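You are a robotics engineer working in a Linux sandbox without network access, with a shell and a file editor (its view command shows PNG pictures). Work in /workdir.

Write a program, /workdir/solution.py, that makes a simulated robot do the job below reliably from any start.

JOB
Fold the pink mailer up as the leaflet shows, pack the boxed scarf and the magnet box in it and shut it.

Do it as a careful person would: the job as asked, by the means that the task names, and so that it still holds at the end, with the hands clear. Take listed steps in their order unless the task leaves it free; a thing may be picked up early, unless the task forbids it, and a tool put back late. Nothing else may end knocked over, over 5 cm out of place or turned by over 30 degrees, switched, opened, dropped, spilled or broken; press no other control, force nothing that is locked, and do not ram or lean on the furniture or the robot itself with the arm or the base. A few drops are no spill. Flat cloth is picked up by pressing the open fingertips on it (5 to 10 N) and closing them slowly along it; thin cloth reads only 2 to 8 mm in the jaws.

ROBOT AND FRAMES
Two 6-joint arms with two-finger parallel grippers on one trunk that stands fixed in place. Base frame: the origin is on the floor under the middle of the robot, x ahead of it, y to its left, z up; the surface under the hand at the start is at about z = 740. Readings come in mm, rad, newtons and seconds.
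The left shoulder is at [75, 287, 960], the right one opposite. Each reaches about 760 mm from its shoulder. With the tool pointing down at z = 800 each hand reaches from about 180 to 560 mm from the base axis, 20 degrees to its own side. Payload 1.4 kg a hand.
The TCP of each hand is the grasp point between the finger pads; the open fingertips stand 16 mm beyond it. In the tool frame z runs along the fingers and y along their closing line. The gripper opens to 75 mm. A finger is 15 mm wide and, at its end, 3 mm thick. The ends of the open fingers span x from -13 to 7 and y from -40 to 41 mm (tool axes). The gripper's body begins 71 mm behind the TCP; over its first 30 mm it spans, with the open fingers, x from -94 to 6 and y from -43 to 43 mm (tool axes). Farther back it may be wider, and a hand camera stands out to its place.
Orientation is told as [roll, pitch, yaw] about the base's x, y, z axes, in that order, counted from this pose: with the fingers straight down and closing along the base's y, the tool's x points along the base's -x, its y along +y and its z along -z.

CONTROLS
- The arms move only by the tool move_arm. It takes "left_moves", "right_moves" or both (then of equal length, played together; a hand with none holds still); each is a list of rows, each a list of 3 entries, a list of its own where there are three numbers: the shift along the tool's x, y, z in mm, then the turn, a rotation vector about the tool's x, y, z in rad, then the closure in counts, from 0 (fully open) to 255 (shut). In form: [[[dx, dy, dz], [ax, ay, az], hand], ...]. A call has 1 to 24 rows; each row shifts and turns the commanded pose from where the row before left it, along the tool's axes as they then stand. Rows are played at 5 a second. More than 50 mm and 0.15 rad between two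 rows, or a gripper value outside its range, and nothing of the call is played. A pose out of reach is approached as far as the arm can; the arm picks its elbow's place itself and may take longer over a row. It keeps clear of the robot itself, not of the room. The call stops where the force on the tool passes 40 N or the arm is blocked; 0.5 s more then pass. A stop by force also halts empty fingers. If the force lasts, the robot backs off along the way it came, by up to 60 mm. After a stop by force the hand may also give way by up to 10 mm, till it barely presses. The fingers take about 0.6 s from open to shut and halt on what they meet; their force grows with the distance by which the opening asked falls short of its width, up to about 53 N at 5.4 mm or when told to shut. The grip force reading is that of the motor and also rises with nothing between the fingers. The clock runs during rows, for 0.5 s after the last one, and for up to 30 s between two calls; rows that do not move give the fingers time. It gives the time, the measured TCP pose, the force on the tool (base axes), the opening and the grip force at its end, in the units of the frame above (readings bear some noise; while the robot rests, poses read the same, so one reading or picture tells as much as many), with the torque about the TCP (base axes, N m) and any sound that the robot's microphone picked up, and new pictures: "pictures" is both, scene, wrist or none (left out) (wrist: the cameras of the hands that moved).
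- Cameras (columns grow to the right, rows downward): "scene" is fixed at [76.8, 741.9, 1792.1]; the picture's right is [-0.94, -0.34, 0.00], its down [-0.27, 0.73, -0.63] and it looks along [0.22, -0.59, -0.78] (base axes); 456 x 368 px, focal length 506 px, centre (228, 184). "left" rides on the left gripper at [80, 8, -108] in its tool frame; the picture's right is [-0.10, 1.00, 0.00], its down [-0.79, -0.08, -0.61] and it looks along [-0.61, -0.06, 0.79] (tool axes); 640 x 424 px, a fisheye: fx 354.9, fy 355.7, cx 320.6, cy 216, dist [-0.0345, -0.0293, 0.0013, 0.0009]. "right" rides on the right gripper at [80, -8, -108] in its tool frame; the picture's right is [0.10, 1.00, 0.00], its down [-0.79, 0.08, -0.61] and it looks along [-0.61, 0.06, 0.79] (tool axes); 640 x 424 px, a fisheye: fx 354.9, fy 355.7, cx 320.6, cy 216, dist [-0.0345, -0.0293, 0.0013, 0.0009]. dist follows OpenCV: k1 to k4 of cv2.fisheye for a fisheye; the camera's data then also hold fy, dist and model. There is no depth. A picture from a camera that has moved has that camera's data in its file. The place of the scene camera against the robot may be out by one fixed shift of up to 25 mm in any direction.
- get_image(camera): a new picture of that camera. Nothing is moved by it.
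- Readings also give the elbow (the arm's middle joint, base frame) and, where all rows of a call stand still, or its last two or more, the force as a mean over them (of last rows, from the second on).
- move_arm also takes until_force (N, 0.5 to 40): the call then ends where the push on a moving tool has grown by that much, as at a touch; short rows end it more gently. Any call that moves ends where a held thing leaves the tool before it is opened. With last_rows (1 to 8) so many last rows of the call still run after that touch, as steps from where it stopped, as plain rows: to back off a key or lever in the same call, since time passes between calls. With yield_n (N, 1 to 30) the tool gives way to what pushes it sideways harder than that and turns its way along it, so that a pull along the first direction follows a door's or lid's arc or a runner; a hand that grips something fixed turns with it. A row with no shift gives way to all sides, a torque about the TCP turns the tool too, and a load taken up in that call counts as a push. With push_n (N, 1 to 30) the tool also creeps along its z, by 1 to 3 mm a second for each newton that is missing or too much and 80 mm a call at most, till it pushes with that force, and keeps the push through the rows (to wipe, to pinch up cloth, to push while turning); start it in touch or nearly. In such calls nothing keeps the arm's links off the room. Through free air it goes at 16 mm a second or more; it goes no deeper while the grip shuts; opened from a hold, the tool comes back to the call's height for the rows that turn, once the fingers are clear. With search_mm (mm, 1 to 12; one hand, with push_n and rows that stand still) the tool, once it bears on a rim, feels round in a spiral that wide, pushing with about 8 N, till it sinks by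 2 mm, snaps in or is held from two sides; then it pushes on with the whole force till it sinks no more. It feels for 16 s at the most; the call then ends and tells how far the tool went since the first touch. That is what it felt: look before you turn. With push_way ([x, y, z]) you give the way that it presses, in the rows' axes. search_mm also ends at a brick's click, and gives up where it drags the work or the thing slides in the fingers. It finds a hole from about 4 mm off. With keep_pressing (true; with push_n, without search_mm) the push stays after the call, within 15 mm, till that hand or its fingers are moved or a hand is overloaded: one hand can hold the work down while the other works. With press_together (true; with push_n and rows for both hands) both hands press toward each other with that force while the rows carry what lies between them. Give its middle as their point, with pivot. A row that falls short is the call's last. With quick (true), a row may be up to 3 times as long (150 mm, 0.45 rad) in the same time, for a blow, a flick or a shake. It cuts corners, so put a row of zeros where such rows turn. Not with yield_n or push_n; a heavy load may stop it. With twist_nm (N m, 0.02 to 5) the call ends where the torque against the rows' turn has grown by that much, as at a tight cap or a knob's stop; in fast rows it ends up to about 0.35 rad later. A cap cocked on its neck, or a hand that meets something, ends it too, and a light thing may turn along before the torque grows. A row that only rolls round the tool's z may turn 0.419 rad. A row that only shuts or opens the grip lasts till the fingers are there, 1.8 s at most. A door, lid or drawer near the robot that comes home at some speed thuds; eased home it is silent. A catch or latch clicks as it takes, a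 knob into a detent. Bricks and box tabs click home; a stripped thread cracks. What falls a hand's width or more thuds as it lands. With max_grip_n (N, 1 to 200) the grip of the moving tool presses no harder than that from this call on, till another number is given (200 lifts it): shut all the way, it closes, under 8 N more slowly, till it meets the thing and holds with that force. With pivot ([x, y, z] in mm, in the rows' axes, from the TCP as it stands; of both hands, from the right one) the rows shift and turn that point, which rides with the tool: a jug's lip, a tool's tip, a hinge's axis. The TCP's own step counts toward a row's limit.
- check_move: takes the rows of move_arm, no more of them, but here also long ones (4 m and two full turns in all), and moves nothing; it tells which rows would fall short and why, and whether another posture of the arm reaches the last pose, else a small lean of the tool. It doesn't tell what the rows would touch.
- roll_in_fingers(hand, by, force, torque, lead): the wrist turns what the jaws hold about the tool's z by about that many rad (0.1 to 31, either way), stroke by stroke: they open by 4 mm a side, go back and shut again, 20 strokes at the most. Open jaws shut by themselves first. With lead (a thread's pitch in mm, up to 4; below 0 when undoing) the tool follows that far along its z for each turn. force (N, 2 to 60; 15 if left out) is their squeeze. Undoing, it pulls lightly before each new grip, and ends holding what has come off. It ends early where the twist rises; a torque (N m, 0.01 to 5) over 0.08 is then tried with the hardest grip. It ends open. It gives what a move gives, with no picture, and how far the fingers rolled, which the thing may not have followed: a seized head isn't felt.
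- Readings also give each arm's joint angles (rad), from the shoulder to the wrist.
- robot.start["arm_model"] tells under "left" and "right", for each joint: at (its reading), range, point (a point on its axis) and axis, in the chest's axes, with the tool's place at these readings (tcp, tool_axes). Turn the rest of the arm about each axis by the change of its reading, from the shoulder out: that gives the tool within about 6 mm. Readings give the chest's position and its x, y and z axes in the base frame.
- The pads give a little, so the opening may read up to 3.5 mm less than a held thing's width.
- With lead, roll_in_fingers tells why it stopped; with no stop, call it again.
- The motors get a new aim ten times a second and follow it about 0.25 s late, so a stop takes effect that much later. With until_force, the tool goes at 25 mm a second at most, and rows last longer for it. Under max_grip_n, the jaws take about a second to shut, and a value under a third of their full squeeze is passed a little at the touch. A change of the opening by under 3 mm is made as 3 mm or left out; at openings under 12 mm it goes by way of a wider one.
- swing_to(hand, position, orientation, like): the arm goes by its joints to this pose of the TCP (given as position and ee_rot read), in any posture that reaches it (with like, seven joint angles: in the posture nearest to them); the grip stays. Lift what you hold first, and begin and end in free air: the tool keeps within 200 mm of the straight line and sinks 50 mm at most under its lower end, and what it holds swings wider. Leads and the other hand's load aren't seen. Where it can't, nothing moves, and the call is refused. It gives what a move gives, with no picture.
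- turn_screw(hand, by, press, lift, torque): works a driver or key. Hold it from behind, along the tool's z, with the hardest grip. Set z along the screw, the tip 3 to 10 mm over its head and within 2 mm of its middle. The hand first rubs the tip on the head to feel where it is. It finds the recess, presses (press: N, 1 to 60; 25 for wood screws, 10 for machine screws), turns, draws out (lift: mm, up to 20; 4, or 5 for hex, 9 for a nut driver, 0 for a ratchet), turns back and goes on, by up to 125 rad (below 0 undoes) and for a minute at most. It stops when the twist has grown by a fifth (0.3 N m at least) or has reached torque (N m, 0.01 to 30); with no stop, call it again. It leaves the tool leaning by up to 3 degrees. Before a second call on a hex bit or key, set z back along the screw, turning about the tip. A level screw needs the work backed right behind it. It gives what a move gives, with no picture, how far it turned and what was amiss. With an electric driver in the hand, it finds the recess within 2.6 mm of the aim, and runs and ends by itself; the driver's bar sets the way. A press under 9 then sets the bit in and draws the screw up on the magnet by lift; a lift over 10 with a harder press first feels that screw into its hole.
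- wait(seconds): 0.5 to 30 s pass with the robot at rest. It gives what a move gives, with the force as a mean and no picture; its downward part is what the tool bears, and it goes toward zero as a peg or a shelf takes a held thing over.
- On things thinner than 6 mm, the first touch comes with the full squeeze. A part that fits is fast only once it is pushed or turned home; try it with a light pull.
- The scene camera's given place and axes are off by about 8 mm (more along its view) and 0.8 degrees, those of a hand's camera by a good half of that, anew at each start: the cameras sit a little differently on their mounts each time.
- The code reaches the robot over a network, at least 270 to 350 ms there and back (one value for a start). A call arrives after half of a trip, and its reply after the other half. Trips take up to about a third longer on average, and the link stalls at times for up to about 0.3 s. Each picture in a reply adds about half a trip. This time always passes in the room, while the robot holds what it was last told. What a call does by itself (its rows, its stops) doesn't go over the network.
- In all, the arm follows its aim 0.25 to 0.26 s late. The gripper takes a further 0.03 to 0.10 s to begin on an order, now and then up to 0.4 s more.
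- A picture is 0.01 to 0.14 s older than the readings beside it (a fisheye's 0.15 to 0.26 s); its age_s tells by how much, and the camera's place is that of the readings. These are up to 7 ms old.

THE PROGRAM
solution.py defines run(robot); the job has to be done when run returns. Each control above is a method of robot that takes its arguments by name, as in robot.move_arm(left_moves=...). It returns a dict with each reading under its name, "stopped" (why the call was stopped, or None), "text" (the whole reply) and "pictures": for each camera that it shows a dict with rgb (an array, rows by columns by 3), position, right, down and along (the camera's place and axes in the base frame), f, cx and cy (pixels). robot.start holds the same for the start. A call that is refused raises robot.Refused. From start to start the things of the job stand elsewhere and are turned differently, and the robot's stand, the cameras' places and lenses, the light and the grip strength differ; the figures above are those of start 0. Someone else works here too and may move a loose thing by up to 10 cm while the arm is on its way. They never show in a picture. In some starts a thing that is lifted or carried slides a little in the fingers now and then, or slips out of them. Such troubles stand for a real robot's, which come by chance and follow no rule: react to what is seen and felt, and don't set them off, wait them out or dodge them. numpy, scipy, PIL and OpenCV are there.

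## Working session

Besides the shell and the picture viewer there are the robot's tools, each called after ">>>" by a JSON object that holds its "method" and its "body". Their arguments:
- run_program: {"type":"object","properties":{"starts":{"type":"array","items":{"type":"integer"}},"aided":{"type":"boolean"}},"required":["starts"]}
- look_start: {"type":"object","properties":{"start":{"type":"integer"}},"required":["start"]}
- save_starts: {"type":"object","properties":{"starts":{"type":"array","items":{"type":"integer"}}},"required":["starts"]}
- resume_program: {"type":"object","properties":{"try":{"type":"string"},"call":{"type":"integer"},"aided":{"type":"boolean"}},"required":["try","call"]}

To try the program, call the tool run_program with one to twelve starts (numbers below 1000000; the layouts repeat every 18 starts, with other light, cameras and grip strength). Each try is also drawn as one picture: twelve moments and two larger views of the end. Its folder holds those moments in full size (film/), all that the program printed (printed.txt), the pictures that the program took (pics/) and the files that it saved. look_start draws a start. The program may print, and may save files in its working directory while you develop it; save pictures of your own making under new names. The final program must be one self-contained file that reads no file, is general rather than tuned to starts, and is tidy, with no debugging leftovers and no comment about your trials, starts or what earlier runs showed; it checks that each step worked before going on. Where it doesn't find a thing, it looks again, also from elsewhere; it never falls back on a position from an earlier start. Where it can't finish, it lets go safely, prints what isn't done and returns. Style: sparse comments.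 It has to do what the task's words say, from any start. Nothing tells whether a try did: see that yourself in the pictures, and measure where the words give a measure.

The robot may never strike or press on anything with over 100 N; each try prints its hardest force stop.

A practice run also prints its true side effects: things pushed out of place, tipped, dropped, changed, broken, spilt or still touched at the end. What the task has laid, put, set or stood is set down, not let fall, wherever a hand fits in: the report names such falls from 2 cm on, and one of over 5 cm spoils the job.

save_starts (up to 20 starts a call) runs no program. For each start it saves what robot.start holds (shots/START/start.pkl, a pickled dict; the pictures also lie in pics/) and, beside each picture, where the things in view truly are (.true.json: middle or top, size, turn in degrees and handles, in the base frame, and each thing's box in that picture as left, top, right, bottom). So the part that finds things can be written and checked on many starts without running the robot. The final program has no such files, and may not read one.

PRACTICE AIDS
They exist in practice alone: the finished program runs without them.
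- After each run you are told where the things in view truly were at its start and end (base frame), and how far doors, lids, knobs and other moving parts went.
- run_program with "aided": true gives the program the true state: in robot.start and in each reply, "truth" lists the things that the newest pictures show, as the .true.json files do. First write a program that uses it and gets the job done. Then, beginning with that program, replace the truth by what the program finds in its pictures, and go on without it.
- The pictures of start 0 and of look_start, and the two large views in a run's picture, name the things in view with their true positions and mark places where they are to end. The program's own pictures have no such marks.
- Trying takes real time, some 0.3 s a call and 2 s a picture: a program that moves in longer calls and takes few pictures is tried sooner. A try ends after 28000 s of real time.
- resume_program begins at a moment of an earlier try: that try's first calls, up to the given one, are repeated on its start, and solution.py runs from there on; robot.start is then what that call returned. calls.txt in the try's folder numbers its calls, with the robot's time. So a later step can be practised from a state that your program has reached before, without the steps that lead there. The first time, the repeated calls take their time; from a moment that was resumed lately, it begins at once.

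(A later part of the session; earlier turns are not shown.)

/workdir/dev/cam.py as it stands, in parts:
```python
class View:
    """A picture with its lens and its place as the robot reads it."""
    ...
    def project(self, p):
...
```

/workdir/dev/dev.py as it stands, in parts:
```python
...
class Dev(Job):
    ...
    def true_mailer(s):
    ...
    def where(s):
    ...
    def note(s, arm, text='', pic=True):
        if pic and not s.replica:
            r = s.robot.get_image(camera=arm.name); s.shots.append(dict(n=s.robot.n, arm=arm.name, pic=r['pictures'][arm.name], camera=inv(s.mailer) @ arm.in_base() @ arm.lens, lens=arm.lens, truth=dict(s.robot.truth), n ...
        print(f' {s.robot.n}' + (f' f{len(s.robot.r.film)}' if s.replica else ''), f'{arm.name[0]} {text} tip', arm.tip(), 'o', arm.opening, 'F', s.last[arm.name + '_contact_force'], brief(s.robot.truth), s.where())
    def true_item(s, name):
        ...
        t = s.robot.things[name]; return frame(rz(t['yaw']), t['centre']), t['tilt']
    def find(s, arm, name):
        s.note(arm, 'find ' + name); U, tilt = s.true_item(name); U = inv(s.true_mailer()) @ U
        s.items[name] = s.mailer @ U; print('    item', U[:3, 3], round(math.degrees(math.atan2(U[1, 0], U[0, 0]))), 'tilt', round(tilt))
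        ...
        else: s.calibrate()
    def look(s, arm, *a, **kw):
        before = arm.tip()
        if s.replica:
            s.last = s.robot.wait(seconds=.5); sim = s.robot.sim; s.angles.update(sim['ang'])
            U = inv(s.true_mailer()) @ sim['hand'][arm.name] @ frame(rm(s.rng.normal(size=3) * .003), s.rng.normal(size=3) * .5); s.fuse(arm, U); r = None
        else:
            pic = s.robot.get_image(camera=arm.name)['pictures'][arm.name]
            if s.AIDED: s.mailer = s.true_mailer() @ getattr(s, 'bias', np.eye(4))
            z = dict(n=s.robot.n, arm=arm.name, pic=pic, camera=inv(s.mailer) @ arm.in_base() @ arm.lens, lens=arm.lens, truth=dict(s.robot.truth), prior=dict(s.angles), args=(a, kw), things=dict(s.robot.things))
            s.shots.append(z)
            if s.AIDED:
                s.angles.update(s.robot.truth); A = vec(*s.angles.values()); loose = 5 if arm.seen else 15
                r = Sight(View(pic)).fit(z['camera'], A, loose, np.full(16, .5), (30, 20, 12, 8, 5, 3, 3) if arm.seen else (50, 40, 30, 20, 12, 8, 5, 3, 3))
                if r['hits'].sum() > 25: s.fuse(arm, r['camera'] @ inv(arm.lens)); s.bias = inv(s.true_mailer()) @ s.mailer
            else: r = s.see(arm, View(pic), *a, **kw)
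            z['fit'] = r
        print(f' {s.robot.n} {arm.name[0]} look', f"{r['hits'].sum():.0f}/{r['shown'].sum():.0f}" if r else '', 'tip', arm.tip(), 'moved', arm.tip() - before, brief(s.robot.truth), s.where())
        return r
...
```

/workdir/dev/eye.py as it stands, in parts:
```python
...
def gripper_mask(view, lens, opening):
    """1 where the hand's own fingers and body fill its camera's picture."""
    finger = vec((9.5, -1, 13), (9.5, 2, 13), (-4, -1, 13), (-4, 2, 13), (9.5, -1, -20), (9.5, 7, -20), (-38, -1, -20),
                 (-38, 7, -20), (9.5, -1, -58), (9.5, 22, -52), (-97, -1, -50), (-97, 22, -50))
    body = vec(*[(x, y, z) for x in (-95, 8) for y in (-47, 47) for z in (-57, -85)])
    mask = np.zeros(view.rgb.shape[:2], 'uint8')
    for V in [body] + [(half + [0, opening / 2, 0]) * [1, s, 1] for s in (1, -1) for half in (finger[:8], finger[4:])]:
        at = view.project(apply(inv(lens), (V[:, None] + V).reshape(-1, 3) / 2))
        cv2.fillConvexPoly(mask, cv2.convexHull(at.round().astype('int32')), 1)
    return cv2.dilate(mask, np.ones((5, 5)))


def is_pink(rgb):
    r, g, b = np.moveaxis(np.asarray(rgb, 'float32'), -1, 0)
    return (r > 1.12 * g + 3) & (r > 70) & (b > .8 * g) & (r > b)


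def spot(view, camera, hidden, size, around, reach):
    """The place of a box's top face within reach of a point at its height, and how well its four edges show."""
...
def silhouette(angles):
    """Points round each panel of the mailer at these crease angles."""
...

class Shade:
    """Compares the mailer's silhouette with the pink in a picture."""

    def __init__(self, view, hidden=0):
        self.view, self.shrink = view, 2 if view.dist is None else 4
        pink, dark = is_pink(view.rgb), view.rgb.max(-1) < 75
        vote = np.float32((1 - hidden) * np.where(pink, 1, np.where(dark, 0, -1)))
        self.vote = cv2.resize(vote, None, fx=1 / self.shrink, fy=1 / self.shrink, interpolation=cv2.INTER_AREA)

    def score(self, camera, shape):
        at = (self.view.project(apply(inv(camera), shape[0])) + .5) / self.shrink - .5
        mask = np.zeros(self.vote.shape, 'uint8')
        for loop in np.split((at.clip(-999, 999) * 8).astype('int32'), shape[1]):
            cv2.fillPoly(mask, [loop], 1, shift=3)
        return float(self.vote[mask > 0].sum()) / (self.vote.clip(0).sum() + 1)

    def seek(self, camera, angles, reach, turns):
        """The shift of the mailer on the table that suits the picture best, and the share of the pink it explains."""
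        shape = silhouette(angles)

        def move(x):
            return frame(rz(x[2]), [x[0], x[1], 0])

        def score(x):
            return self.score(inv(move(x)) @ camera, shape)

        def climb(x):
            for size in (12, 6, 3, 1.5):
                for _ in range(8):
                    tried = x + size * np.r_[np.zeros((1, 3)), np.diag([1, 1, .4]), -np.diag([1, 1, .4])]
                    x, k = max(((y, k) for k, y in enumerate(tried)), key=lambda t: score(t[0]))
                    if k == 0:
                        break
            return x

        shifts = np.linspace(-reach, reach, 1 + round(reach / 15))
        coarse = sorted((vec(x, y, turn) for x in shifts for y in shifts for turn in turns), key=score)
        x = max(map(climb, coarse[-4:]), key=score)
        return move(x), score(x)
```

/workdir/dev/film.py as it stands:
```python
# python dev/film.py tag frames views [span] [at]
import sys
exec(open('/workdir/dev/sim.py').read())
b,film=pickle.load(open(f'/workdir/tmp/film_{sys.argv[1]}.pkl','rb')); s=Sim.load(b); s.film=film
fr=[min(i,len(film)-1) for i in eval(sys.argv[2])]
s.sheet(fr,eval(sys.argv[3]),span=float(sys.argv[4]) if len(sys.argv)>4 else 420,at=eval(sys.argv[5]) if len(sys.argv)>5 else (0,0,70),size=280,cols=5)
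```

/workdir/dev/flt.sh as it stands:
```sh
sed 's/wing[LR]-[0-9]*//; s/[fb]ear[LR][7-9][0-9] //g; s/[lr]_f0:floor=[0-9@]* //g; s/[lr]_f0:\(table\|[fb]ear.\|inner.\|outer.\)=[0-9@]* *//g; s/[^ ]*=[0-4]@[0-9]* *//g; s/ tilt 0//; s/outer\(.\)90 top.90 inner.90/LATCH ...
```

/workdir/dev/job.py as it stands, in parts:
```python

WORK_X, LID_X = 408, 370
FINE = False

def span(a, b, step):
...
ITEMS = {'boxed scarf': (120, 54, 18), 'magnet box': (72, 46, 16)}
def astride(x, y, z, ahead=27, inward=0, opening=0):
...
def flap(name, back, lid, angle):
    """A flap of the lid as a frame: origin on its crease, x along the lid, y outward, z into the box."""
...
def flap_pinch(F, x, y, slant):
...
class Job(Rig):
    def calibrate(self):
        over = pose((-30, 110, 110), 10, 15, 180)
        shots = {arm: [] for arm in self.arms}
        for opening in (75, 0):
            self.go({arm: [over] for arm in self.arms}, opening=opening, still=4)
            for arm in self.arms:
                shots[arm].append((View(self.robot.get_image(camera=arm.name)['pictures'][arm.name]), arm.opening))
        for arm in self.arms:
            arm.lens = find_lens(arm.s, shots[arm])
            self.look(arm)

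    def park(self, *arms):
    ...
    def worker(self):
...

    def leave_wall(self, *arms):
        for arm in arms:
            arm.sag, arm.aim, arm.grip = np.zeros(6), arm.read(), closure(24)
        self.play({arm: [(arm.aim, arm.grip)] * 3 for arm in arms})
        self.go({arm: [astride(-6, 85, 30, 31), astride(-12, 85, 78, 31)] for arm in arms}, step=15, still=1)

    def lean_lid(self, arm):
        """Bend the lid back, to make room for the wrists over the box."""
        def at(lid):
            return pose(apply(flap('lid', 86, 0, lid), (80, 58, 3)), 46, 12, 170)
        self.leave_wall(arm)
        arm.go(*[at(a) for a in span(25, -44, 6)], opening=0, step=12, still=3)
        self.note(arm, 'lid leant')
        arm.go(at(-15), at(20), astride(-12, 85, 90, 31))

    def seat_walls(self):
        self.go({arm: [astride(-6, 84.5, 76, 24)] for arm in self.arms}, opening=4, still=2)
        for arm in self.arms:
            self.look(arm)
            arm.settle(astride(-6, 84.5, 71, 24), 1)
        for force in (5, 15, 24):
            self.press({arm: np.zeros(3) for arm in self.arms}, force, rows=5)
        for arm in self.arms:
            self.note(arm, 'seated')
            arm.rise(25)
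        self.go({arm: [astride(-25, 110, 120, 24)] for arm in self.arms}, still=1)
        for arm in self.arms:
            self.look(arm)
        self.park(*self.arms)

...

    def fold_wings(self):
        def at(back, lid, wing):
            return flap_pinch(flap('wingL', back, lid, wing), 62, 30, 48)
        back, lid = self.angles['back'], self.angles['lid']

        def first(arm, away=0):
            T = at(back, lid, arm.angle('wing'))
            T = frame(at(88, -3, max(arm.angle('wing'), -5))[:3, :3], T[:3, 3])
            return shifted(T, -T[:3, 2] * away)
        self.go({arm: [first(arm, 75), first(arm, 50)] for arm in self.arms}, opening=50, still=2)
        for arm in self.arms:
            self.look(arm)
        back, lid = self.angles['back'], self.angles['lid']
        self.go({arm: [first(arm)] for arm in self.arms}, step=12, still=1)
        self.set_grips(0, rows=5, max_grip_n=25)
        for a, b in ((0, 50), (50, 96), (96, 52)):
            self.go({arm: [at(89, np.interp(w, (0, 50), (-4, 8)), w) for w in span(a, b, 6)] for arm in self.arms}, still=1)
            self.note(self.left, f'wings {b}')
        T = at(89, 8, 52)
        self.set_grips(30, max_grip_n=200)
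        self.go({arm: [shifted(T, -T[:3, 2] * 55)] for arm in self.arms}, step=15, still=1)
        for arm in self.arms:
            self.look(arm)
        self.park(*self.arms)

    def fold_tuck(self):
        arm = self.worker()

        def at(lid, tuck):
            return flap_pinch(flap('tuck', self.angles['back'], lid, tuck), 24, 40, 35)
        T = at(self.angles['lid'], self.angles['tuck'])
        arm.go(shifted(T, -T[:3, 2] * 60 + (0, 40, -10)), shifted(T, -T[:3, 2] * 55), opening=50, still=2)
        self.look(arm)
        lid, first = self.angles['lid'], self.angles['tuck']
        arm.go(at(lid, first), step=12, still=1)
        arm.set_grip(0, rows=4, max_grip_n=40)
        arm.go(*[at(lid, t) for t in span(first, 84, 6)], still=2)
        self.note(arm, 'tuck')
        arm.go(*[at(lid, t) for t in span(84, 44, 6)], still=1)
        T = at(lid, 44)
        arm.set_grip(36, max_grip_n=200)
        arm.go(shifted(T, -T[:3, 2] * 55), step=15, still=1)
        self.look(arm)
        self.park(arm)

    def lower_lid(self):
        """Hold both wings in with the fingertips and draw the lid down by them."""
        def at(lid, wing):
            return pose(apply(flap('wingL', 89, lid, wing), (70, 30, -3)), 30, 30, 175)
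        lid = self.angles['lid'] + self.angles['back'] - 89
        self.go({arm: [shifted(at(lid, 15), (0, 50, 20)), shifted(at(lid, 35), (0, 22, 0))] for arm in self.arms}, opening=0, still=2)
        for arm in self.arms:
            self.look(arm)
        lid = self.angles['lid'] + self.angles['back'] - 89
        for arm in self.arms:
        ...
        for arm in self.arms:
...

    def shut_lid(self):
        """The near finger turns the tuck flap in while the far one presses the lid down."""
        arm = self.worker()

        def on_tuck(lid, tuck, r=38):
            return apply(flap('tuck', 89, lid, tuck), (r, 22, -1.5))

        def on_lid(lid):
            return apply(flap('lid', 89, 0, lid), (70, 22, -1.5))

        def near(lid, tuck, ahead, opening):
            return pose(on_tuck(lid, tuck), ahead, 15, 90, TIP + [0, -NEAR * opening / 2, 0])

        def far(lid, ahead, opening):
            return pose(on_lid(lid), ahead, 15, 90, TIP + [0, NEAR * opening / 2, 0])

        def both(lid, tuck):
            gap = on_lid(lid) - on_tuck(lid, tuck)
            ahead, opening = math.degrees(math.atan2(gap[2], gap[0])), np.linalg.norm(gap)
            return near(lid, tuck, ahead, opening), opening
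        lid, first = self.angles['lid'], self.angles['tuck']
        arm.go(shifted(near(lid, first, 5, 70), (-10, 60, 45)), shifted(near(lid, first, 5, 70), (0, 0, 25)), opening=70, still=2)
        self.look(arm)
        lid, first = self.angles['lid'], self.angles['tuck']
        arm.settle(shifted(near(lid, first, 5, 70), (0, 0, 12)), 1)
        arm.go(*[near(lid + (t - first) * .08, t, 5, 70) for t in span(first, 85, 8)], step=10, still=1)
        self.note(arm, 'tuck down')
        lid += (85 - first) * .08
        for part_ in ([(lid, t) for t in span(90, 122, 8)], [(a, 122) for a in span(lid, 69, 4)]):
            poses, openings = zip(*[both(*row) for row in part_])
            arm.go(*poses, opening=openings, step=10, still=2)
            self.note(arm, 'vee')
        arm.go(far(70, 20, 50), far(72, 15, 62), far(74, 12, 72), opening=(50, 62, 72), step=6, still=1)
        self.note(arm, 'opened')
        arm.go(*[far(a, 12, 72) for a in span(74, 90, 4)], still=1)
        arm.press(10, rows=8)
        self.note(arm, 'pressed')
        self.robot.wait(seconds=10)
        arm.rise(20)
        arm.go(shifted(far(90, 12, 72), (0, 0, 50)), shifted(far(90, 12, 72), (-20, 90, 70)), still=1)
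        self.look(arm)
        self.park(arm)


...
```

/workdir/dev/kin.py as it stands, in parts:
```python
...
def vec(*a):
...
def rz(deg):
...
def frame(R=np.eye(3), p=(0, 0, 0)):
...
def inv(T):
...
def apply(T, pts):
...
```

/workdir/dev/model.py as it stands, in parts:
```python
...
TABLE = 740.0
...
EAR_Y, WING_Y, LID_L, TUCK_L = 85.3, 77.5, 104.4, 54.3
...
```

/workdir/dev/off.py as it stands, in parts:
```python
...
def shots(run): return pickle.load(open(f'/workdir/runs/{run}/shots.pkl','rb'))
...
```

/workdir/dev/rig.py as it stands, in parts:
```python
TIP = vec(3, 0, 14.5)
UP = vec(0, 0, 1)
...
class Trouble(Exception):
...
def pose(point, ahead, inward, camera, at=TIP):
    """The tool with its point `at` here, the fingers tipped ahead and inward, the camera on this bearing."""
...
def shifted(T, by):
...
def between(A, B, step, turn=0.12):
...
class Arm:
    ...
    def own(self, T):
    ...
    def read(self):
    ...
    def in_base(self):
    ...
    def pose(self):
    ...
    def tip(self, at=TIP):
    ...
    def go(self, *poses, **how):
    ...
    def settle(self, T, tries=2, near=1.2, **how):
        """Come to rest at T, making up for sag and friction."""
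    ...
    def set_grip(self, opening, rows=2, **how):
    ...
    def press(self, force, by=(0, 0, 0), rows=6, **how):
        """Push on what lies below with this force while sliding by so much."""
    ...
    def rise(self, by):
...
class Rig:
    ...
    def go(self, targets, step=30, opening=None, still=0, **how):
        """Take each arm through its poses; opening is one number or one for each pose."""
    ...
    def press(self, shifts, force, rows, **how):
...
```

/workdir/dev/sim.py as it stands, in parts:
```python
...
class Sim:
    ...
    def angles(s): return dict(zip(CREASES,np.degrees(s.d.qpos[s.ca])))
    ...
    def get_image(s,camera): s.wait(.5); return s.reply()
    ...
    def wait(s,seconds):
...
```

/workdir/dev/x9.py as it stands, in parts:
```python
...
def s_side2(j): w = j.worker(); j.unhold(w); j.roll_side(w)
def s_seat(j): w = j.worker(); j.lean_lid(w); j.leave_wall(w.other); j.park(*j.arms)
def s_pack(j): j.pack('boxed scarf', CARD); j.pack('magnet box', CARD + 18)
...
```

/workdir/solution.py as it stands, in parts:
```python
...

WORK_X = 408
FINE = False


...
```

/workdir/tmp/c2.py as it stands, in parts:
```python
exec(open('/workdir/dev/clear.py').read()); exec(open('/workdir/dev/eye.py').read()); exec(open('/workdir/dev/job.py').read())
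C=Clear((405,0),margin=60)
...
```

View /workdir/tmp/a.png

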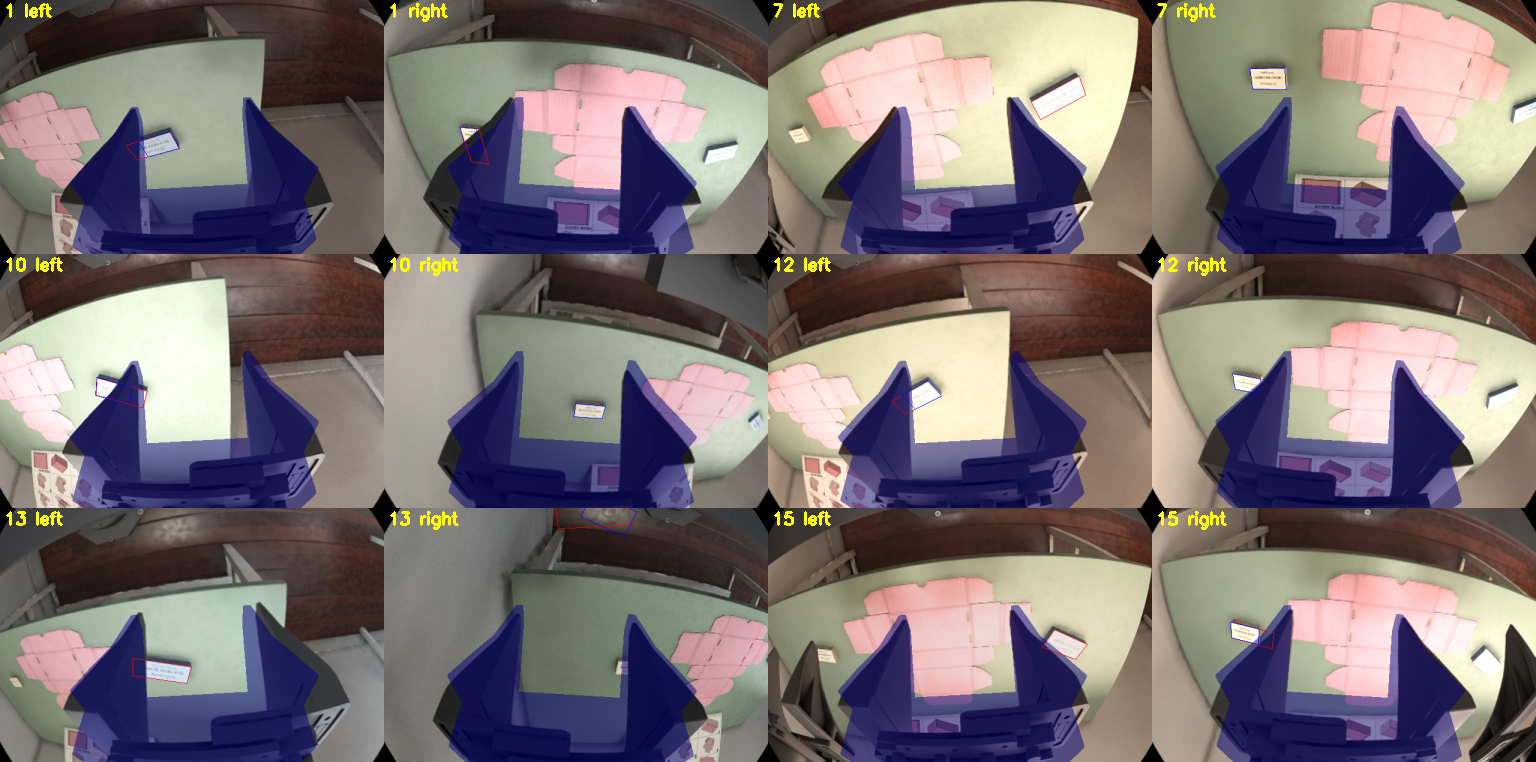

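```bash
cd /workdir && python - <<'E'
p='dev/eye.py'; s=open(p).read()
s=s.replace("return (r > 1.12 * g + 3) & (r > 70) & (b > .8 * g) & (r > b)","return (r - g > np.minimum(.12 * g + 3, 11 + (255 - r) / 2)) & (r > 70) & (b > .86 * g) & (r > b)")
s=s.replace("for y in (-47, 47) for z in (-57, -85)])","for y in (-47, 47) for z in (-62, -85)])")
i=s.index("class Shade:")
s=s[:i]+'''class Shade:
    """Compares the mailer's silhouette with the pink in a picture, taken from this place in the mailer's frame."""

    def __init__(self, view, camera, hidden=0):
        self.view, self.camera, self.shrink = view, camera, 2 if view.dist is None else 4
        pink, dark = is_pink(view.rgb), view.rgb.max(-1) < 75
        vote = np.float32((1 - hidden) * np.where(pink, 1, np.where(dark, 0, -1)))
        self.vote = cv2.resize(vote, None, fx=1 / self.shrink, fy=1 / self.shrink, interpolation=cv2.INTER_AREA)
        self.total = float(self.vote.clip(0).sum()) + 200

    def share(self, move, shape):
        at = (self.view.project(apply(inv(self.camera) @ move, shape[0])) + .5) / self.shrink - .5
        mask = np.zeros(self.vote.shape, 'uint8')
        for loop in np.split((at.clip(-999, 999) * 8).astype('int32'), shape[1]):
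            cv2.fillPoly(mask, [loop], 1, shift=3)
        return float(self.vote[mask > 0].sum()) / self.total


def seek(shades, angles, reach, turns):
    """The move of the mailer on the table that suits these pictures best, and the share of their pink it explains."""
    shape = silhouette(angles)

    def move(x):
        return frame(rz(x[2]), [x[0], x[1], 0])

    def score(x):
        return np.mean([shade.share(move(x), shape) for shade in shades])

    def climb(x):
        for size in (12, 12, 12, 6, 6, 6, 3, 3, 3, 1.5, 1.5):
            x = max(x + size * np.r_[np.zeros((1, 3)), np.diag([1, 1, .4]), -np.diag([1, 1, .4])], key=score)
        return x

    shifts = np.linspace(-reach, reach, 1 + 2 * round(reach / 30))
    coarse = sorted((vec(x, y, turn) for x in shifts for y in shifts for turn in turns), key=score)
    x = max(map(climb, coarse[-4:]), key=score)
    return move(x), score(x)
'''
open(p,'w').write(s)

p='dev/job.py'; s=open(p).read()
s=s.replace('''    def calibrate(self):
''','''    def picture(self, arm):
        return View(self.robot.get_image(camera=arm.name)['pictures'][arm.name])

    def survey(self):
        self.mailer = frame(p=(WORK_X, 0, TABLE))
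        views = [View(picture) for picture in self.robot.start['pictures'].values()]
        move, _ = seek([Shade(view, inv(self.mailer) @ view.pose) for view in views], self.angles, 210, (-24, 0, 24))
        self.mailer = self.mailer @ move
        self.calibrate()

    def calibrate(self):
''')
s=s.replace("shots[arm].append((View(self.robot.get_image(camera=arm.name)['pictures'][arm.name]), arm.opening))","shots[arm].append((self.picture(arm), arm.opening))")
i=s.index("    def leave_wall(self"); j=s.index("    def lean_lid")
s=s[:i]+'''    def take_wall(self, arm, x, ahead):
        def at(z, opening=34):
            return astride(x, 85 - opening / 2, z, ahead, 0, opening)
        for _ in range(3):
            arm.go(shifted(at(115), (-15, 40, 0)), at(84), opening=34, still=2)
            self.look(arm)
            arm.settle(at(76), 1)
            arm.go(at(46), step=15, still=1)
            arm.set_grip(0, rows=4, max_grip_n=30)
            self.note(arm, 'wall held')
            if 6 < arm.opening < 14:
                return
            self.leave_wall(arm)
        raise Trouble('a side wall could not be gripped')

    def leave_wall(self, arm):
        arm.set_grip(26, rows=3, max_grip_n=200)
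        arm.rise(24)
        T = arm.pose()
        arm.go(shifted(T, (-8, 0, 80 - apply(T, TIP)[2])), step=15, still=1)

'''+s[j:]
i=s.index("    def seat_walls(self"); j=s.index("    def fold_wings")
s=s[:i]+'''    def find(self, arm, name, around, reach):
        """The top of an item within reach of a point of the base frame, or None."""
        view = self.picture(arm)
        hidden = gripper_mask(view, arm.lens, arm.opening)
        U, quality = spot(view, arm.in_base() @ arm.lens, hidden, ITEMS[name], around, reach)
        return U if quality > .42 else None

    def search(self, name):
        arms = self.arms if name == 'boxed scarf' else self.arms[::-1]
        for x, y, camera in ((-95, 300, 180), (-30, 400, 130), (-120, 170, 180)):
            for arm in arms:
                arm.go(pose((x, y, 220), 15, 5, camera), opening=75, still=2)
                U = self.find(arm, name, apply(self.mailer, (30, 270 * arm.s, ITEMS[name][2])), 280)
                if U is not None:
                    return U
                self.park(arm)
        raise Trouble(f'the {name} is nowhere to be seen')

    def pick(self, name):
        """Grip an item across its width and lift it a little; gives the arm, or None."""
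        _, width, height = ITEMS[name]
        U = self.search(name)
        arm = self.left if apply(inv(self.mailer), U[:3, 3])[1] > 0 else self.right

        def at(up, out=0):
            V = arm.own(inv(self.mailer) @ U)
            bearing = (math.degrees(math.atan2(V[1, 0], V[0, 0])) - 35) % 180 + 35
            return frame(rz(bearing - 90), V[:3, 3]) @ pose((0, out, up - height), 0, CARRY_LEAN, 90)
        for up, out in ((105, 25), (44, 0), (44, 0), (44, 0), (44, 0)):
            arm.settle(at(up, out), 1, near=4, opening=75)
            before, U = U, self.find(arm, name, vec(*U[:2, 3], TABLE + height), 130)
            if U is None or not out and np.linalg.norm(U[:2, 3] - before[:2, 3]) < 9:
                break
        if U is not None:
            arm.settle(at(30), 1)
            arm.go(at(4), step=9, still=2)
            arm.set_grip(0, rows=4, max_grip_n=30)
            self.note(arm, 'gripped')
            if abs(arm.opening - width) < 5:
                arm.go(at(20), step=10, still=1)
                if abs(arm.opening - width) < 5:
                    return arm
            arm.set_grip(75, max_grip_n=200)
        arm.rise(70)
        return None

    def place(self, arm, name, level):
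        _, width, height = ITEMS[name]

        def at(up, y=0):
            return pose((2, y, up), 4, CARRY_LEAN, 90)
        if arm.tip()[1] > 200:
            arm.go(at(22, 200))
        arm.go(at(82, 185), at(82), still=2)
        self.look(arm)
        arm.settle(at(78), 1)
        if abs(arm.opening - width) < 5:
            arm.go(at(level + 9), step=14, still=1)
            arm.press(4, rows=5)
            self.note(arm, 'down')
        arm.set_grip(width + 7, rows=3, max_grip_n=200)
        arm.rise(12)
        arm.go(at(78), step=15, still=1)
        self.look(arm)
        U = self.find(arm, name, apply(self.mailer, (0, 0, level + height)), 50)
        arm.go(at(100, 150))
        self.park(arm)
        return U is not None

    def pack(self, name, level):
        for _ in range(5):
            arm = self.pick(name)
            if arm and self.place(arm, name, level):
                return
        raise Trouble(f'the {name} could not be packed')

    def centre(self):
        """Slide the box by one wall to where both hands reach its lid well."""
        arm = self.left if self.mailer[1, 3] > 0 else self.right
        self.take_wall(arm, -6, 27)
        for self.mailer in between(self.mailer, frame(p=[WORK_X, 0, TABLE]), 70):
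            arm.go(astride(-6, 85, 46, 27), step=12)
        arm.settle(astride(-6, 85, 46, 27), 1)
        self.drift = 15
        self.leave_wall(arm)
        self.look(arm)
        self.park(arm)

'''+s[j:]
s=s.replace("WORK_X, LID_X = 408, 370\n","WORK_X = 408\nCARRY_LEAN = 12\n")
s=s.replace("((0, 50), (50, 96), (96, 52))","((0, 50), (50, 85), (85, 45))").replace("T = at(89, 8, 52)","T = at(89, 8, 45)")
i=s.index("    def fold_tuck(self"); j=s.index("    def lower_lid")
s=s[:i]+'''    def fold_tuck(self):
        arm = self.worker()
        self.take_wall(arm.other, -30, 35)

        def at(lid, tuck):
            return flap_pinch(flap('tuck', self.angles['back'], lid, tuck), 24, 40, 35)
        T = at(self.angles['lid'], self.angles['tuck'])
        arm.go(shifted(T, -T[:3, 2] * 60 + (0, 40, -10)), shifted(T, -T[:3, 2] * 55), opening=50, still=2)
        self.look(arm)
        lid, first = self.angles['lid'], self.angles['tuck']
        arm.go(at(lid, first), step=12, still=1)
        arm.set_grip(0, rows=4, max_grip_n=200)
        arm.go(*[at(np.interp(t, (first, 60), (lid, -8)), t) for t in span(first, TUCK_FOLD, 6)], still=2)
        self.note(arm, 'tuck')
        arm.go(*[at(np.interp(t, (50, 90), (3, -8)), t) for t in span(TUCK_FOLD, 50, 6)], still=1)
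        T = at(3, 50)
        arm.set_grip(36)
        arm.go(shifted(T, -T[:3, 2] * 55), step=15, still=1)
        self.look(arm)
        self.park(arm)
        self.leave_wall(arm.other)

'''+s[j:]
i=s.index("    def shut_lid(self")
s=s[:i]+'''    def shut_lid(self):
        """Straddle the fold between lid and tuck flap, squeeze the flap in, and press the lid down."""
        arm = self.worker()

        def on_lid(lid):
            return apply(flap('lid', 89, 0, lid), (LID_L - VEE, 15, -1.5))

        def far(lid, ahead, opening):
            return pose(on_lid(lid), ahead, 15, 90, TIP + [0, opening / 2, 0])

        def vee(lid, tuck):
            gap = on_lid(lid) - apply(flap('tuck', 89, lid, tuck), (VEE, 15, -1.5))
            opening = np.linalg.norm(gap)
            return far(lid, math.degrees(math.atan2(gap[2], gap[0])), opening), opening

        def follow(rows):
            poses, openings = zip(*[vee(*row) for row in rows])
            arm.go(*poses, opening=openings, step=10, still=2)
            self.note(arm, f'vee {rows[-1]}')
        T, opening = vee(self.angles['lid'] + self.angles['back'] - 89, self.angles['tuck'])
        arm.go(shifted(T, (-10, 90, 50)), shifted(T, UP * 35), opening=opening, still=2)
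        self.look(arm)
        lid, first = self.angles['lid'] + self.angles['back'] - 89, self.angles['tuck']
        arm.settle(shifted(vee(lid, first)[0], UP * 9), 1)
        low = max(lid + 7, 53)
        follow([(a, first + 5) for a in span(lid, low, 4)])
        follow([(low, t) for t in span(first + 5, SQUEEZE, 8)])
        follow([(a, SQUEEZE) for a in span(low, 72, 4)])
        arm.go(far(73, 25, 45), far(75, 15, 62), far(77, 10, 66), opening=(45, 62, 66), step=6, still=1)
        self.note(arm, 'opened')
        arm.go(*[far(a, 10, 66) for a in span(77, 88, 4)], still=1)
        arm.press(10, rows=8)
        self.note(arm, 'pressed')
        self.robot.wait(seconds=10)
        arm.rise(20)
        arm.go(shifted(far(90, 10, 66), (0, 0, 50)), shifted(far(90, 10, 66), (-20, 90, 70)), still=1)
        self.look(arm)
        self.park(arm)


VEE, SQUEEZE, TUCK_FOLD = 28, 122, 104
'''
open(p,'w').write(s)

p='dev/dev.py'; s=open(p).read()
i=s.index("    def find(s, arm"); j=s.index("    def look(s")
s=s[:i]+'''    def find(s, arm, name, around, reach):
        if s.replica:
            s.last = s.robot.wait(seconds=.5); sim = s.robot.sim; V = arm.in_base() @ inv(sim['hand'][arm.name]) @ sim['items'][name]
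            U = frame(rz(math.degrees(math.atan2(V[1, 0], V[0, 0]))), V[:3, 3] + UP * ITEMS[name][2] / 2)
            if np.linalg.norm(U[:2, 3] - around[:2]) > reach: U = None
        else:
            pic = s.robot.get_image(camera=arm.name)['pictures'][arm.name]; view = View(pic); camera = arm.in_base() @ arm.lens
            U, q = spot(view, camera, gripper_mask(view, arm.lens, arm.opening), ITEMS[name], around, reach)
            s.shots.append(dict(n=s.robot.n, arm=arm.name, pic=pic, base=camera, lens=arm.lens, opening=arm.opening, item=name, around=around, reach=reach, U=U, q=q, things=dict(s.robot.things), truth=dict(s.robot.truth), camera=inv(s.mailer) @ camera))
            print(f'    q {q:.2f}', end='')
            if q < .42: U = None
        T, tilt = s.true_item(name); yaw = lambda U: round(math.degrees(math.atan2(U[1, 0], U[0, 0])) % 180)
        print(f' {s.robot.n} {arm.name[0]} find {name}', *(() if U is None else (U[:3, 3], yaw(U))), 'true', T[:3, 3], yaw(T), 'tilt', round(tilt), 'in box', apply(inv(s.true_mailer()), T[:3, 3]))
        return U
    def survey(s):
        if s.replica:
            s.mailer = s.true_mailer(); s.go({a: [pose((-30, 110, 110), 10, 15, 180)] for a in s.arms}, still=1)
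            for a in s.arms: s.look(a)
        else: super().survey()
    def calibrate(s):
        print('survey', s.mailer[:2, 3], round(math.degrees(math.asin(s.mailer[1, 0]))), s.where()); super().calibrate()
'''+s[j:]
s=s.replace("things=dict(s.robot.things))\n            s.shots.append(z)","things=dict(s.robot.things), opening=arm.opening, by=[f.name for f in traceback.extract_stack()[-4:-1]], mailer=s.mailer)\n            s.shots.append(z)")
open(p,'w').write(s)
E
sed -i 's/j.leave_wall(w.other); j.park(\*j.arms)/j.leave_wall(w.other); j.look(w.other); j.park(*j.arms)/' dev/x9.py
time SHOW='===|hits|!|vee|opened|pressed|tuck tip' python dev/var.py x9 s_side2 s_shut abcd | sh dev/flt.sh | sed 's/LATCH. *//g'
```

```text
a === s_seat call 214 t 372 front88 back83 lid-13 
a    hits l_f1:outerL=5@0 l_f2:outerL=5@0 GAP w2-w2=33@6 r_f0:floor=6@39
a === s_pack call 267 t 443 front86 back83 lid-13 
a    hits l_f0:boxed scarf=16@101 r_f0:magnet box=30@211
a === s_centre call 284 t 464 front85 back83 lid-14 
a    hits GAP fing-1_2-w2=26@320
a === s_wings call 298 t 485 front86 back90 wingL45 wingR46
a    hits l_f0:wingL=19@351 r_f0:wingR=26@352
a  309 f466 l tuck tip [ 43.9  34.5 172.2] o 2.9 F [-3.2, 4.2, 9.8] front86 back83 lid3 tuck89 wingL45 outerR90 topR91 innerR91 wingR46 M [409.  -3.] -1 tilt 1
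a === s_tuck call 318 t 518 front86 back89 tuck49 wingL45 wingR46
a    hits l_f0:tuck=31@464 GAP rail-w2=10@454 GAP GAP 
a === s_lower call 333 t 540 front86 back91 lid41 tuck48 wingL89 wingR89
a    hits l_f0:wingL=7@545 r_f0:wingR=6@545
a  338 f605 l vee (np.float64(53.0), np.float64(52.81638075406712)) tip [-31.9  14.3 115.5] o 51.5 F [13.3, -7.5, 6.6] front86 back91 lid51 tuck53 wingL89 outerR90 topR90 inne
a  339 f617 l vee (53, np.float64(122.0)) tip [-23.   14.6 101.5] o 29.7 F [5.4, -6.4, 3.3] front85 back91 lid63 tuck64 wingL89 wingR89 M [432.  -6.] 
a  340 f625 l vee (np.float64(72.0), 122) tip [-29.8  15.1  79.9] o 29.7 F [-0.1, -0.8, 8.0] front85 back91 lid75 tuck64 wingL89 wingR89 M [432.  -6.]
a  341 f632 l opened tip [-44.2  14.8  79.5] o 66.0 F [-6.2, 7.2, 2.2] front85 back91 lid74 tuck49 wingL89 wingR89 M [432.  -6.] -3
a  343 f645 l pressed tip [-47.1  15.   61.4] o 65.9 F [0.4, 1.9, 16.7] front85 back91 lid86 tuck32 wingL89 wingR89 M [432.  -6.] -2
a === s_shut call 349 t 566 front86 back91 lid79 tuck40 wingL89 wingR89
a    hits l_f0:tuck=5@611 l_f0:lid=12@645
b === s_seat call 248 t 406 front88 back83 lid-16 
b    hits GAP w2-w2=18@4 GAP w2-rail=36@17 l_f0:floor=9@39
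b === s_pack call 301 t 479 front88 back83 lid-16 
b    hits l_f0:boxed scarf=27@107 r_f0:magnet box=14@211 r_f0:boxed 
b === s_centre call 316 t 497 front88 back83 lid-16 
b    ! 317 right hand out of reach row 10
b === s_wings call 330 t 518 front87 back87 lid2 wingL44 wingR46
b    hits r_f0:wingR=17@346 l_f0:wingL=26@346
b  341 f462 l tuck tip [ 51.3  36.6 169.5] o 2.9 F [-3.6, 4.7, 9.9] front87 back83 tuck93 wingL44 wingR46 M [409.  -1.] 1 tilt 1
b === s_tuck call 350 t 551 front87 back86 lid3 tuck51 wingL44 wingR46
b    hits l_f0:tuck=22@460 GAP rail-w2=13@467 GAP GAP 
b === s_lower call 365 t 573 front87 back91 lid41 tuck50 wingL89 wingR89
b    hits l_f0:wingL=6@537 r_f0:wingR=6@537
b  370 f600 l vee (np.float64(53.0), np.float64(55.26973430239613)) tip [-32.1  13.5 116.4] o 50.9 F [13.0, -7.7, 5.8] front87 back91 lid51 tuck55 wingL89 outerR90 topR90 inne
b  371 f612 l vee (53, np.float64(122.0)) tip [-22.8  14.1 102.4] o 29.7 F [5.4, -6.4, 3.3] front87 back91 lid62 tuck68 wingL89 wingR89 M [431.  -2.] 
b  372 f620 l vee (np.float64(72.0), 122) tip [-29.   14.   79.5] o 29.7 F [-0.1, -0.5, 7.9] front87 back91 lid75 tuck67 wingL89 wingR89 M [433.  -3.]
b  373 f627 l opened tip [-44.1  13.7  80.7] o 66.0 F [-6.3, 7.1, 2.1] front87 back91 lid74 tuck51 wingL89 wingR89 M [433.  -3.] -1
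b  375 f640 l pressed tip [-47.4  14.   59.9] o 65.9 F [2.3, -1.1, 14.2] front91 back91 lid87 tuck43 wingL89 wingR89 M [433.  -3.] -1
b === s_shut call 381 t 599 front91 back91 lid81 tuck43 wingL89 wingR89
b    hits l_f0:lid=13@640
c === s_seat call 208 t 360 front89 back83 lid-14 
c    hits GAP w2-w2=35@6 r_f0:floor=12@39
c === s_pack call 260 t 429 front89 back83 lid-14 
c    hits l_f0:boxed scarf=14@96 r_f0:magnet box=11@201
c === s_centre call 276 t 448 front89 back83 lid-14 
c === s_wings call 290 t 469 front87 back88 lid2 wingL46 wingR45
c    hits l_f0:wingL=16@336 r_f0:wingR=20@350
c  301 f451 l tuck tip [ 50.7  36.8 170. ] o 2.9 F [-4.0, 4.9, 3.5] front87 back83 tuck93 wingL45 wingR45 M [406.  -0.] -1 tilt 1
c === s_tuck call 310 t 502 front87 back86 lid3 tuck52 wingL45 wingR45
c    hits l_f0:tuck=21@449 GAP rail-w2=10@440 GAP GAP 
c === s_lower call 325 t 524 front87 back91 lid47 tuck51 wingL89 wingR89
c    hits l_f0:wingL=5@531
c  330 f588 l vee (np.float64(56.0672356996937), np.float64(55.604086776053315)) tip [-34.5  14.5 109.2] o 50.9 F [11.5, -6.6, 4.6] front87 back91 lid55 tuck55 wingL89 outerR9
c  331 f600 l vee (np.float64(56.0672356996937), np.float64(122.0)) tip [-23.8  13.6  97.6] o 29.7 F [5.5, -6.3, 2.1] front86 back91 lid64 tuck68 wingL89 outerR90 topR90 inner
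c  332 f607 l vee (np.float64(72.0), 122) tip [-29.3  13.9  79.4] o 29.7 F [0.1, -0.6, 7.5] front86 back91 lid75 tuck67 wingL89 wingR89 M [433.  -5.] 
c  333 f614 l opened tip [-44.3  13.2  79.5] o 66.0 F [-6.4, 6.8, 1.7] front86 back91 lid74 tuck51 wingL89 wingR89 M [433.  -5.] -2
c  335 f627 l pressed tip [-47.5  13.6  59.6] o 65.9 F [1.5, 0.0, 15.3] front91 back91 lid87 tuck41 wingL89 wingR89 M [433.  -5.] -2
c === s_shut call 341 t 550 front91 back91 lid81 tuck42 wingL89 wingR89
c    hits l_f0:lid=14@627
d === s_seat call 217 t 375 front86 back83 lid-14 
d    hits GAP w2-w2=33@6 l_f0:floor=15@39
d === s_pack call 268 t 443 front86 back83 lid-14 
d    hits l_f0:boxed scarf=12@91 r_f0:magnet box=11@236
d === s_centre call 284 t 462 front86 back83 lid-14 
d === s_wings call 298 t 484 front85 back89 wingL44 wingR46
d    hits l_f0:wingL=19@333 r_f0:wingR=18@333
d  309 f450 l tuck tip [ 47.3  35.6 170.9] o 2.9 F [-3.7, 5.2, 3.3] front85 back83 lid2 tuck91 wingL44 wingR46 M [412.  -5.] 0 tilt 1
d === s_tuck call 318 t 517 front85 back87 lid2 tuck50 wingL44 wingR46
d    hits l_f0:tuck=22@448 GAP rail-w2=12@438 GAP fing-1_2-w2=5@440 GAP 
d === s_lower call 333 t 538 front85 back91 lid38 tuck49 wingL89 wingR89
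d    hits r_f0:wingR=5@526 l_f0:wingL=5@526
d  338 f589 l vee (np.float64(53.0), np.float64(54.16581073519411)) tip [-31.5  13.4 115.6] o 51.2 F [13.6, -8.4, 5.3] front85 back91 lid51 tuck55 wingL89 outerR90 topR90 inne
d  339 f601 l vee (53, np.float64(122.0)) tip [-20.9  14.4 103. ] o 29.7 F [6.2, -6.5, 2.7] front85 back91 lid62 tuck63 wingL89 wingR89 M [440.  -9.] 
d  340 f609 l vee (np.float64(72.0), 122) tip [-28.3  15.   81. ] o 29.7 F [0.7, -0.6, 7.3] front85 back91 lid75 tuck63 wingL89 wingR89 M [440.  -9.] 
d  341 f616 l opened tip [-44.6  13.7  80.3] o 66.0 F [-6.7, 7.1, 1.7] front85 back91 lid74 tuck50 wingL89 wingR89 M [438.  -9.] -1
d  343 f629 l pressed tip [-48.3  14.   59.5] o 65.9 F [1.2, -0.3, 15.3] front91 back91 lid87 tuck41 wingL89 wingR89 M [438.  -9.] -1
d === s_shut call 349 t 565 front91 back91 lid67 tuck41 wingL89 wingR89
d    hits l_f0:lid=12@629
real	1m21.721s
user	2m40.302s
sys	0m0.198s
```

```bash
cd /workdir && python dev/film.py a "[600,605,607,609,611,613,615,617,621,625]" "[(-90,0)]" 220 "(0,0,110)"
```

```text
(no output)
```

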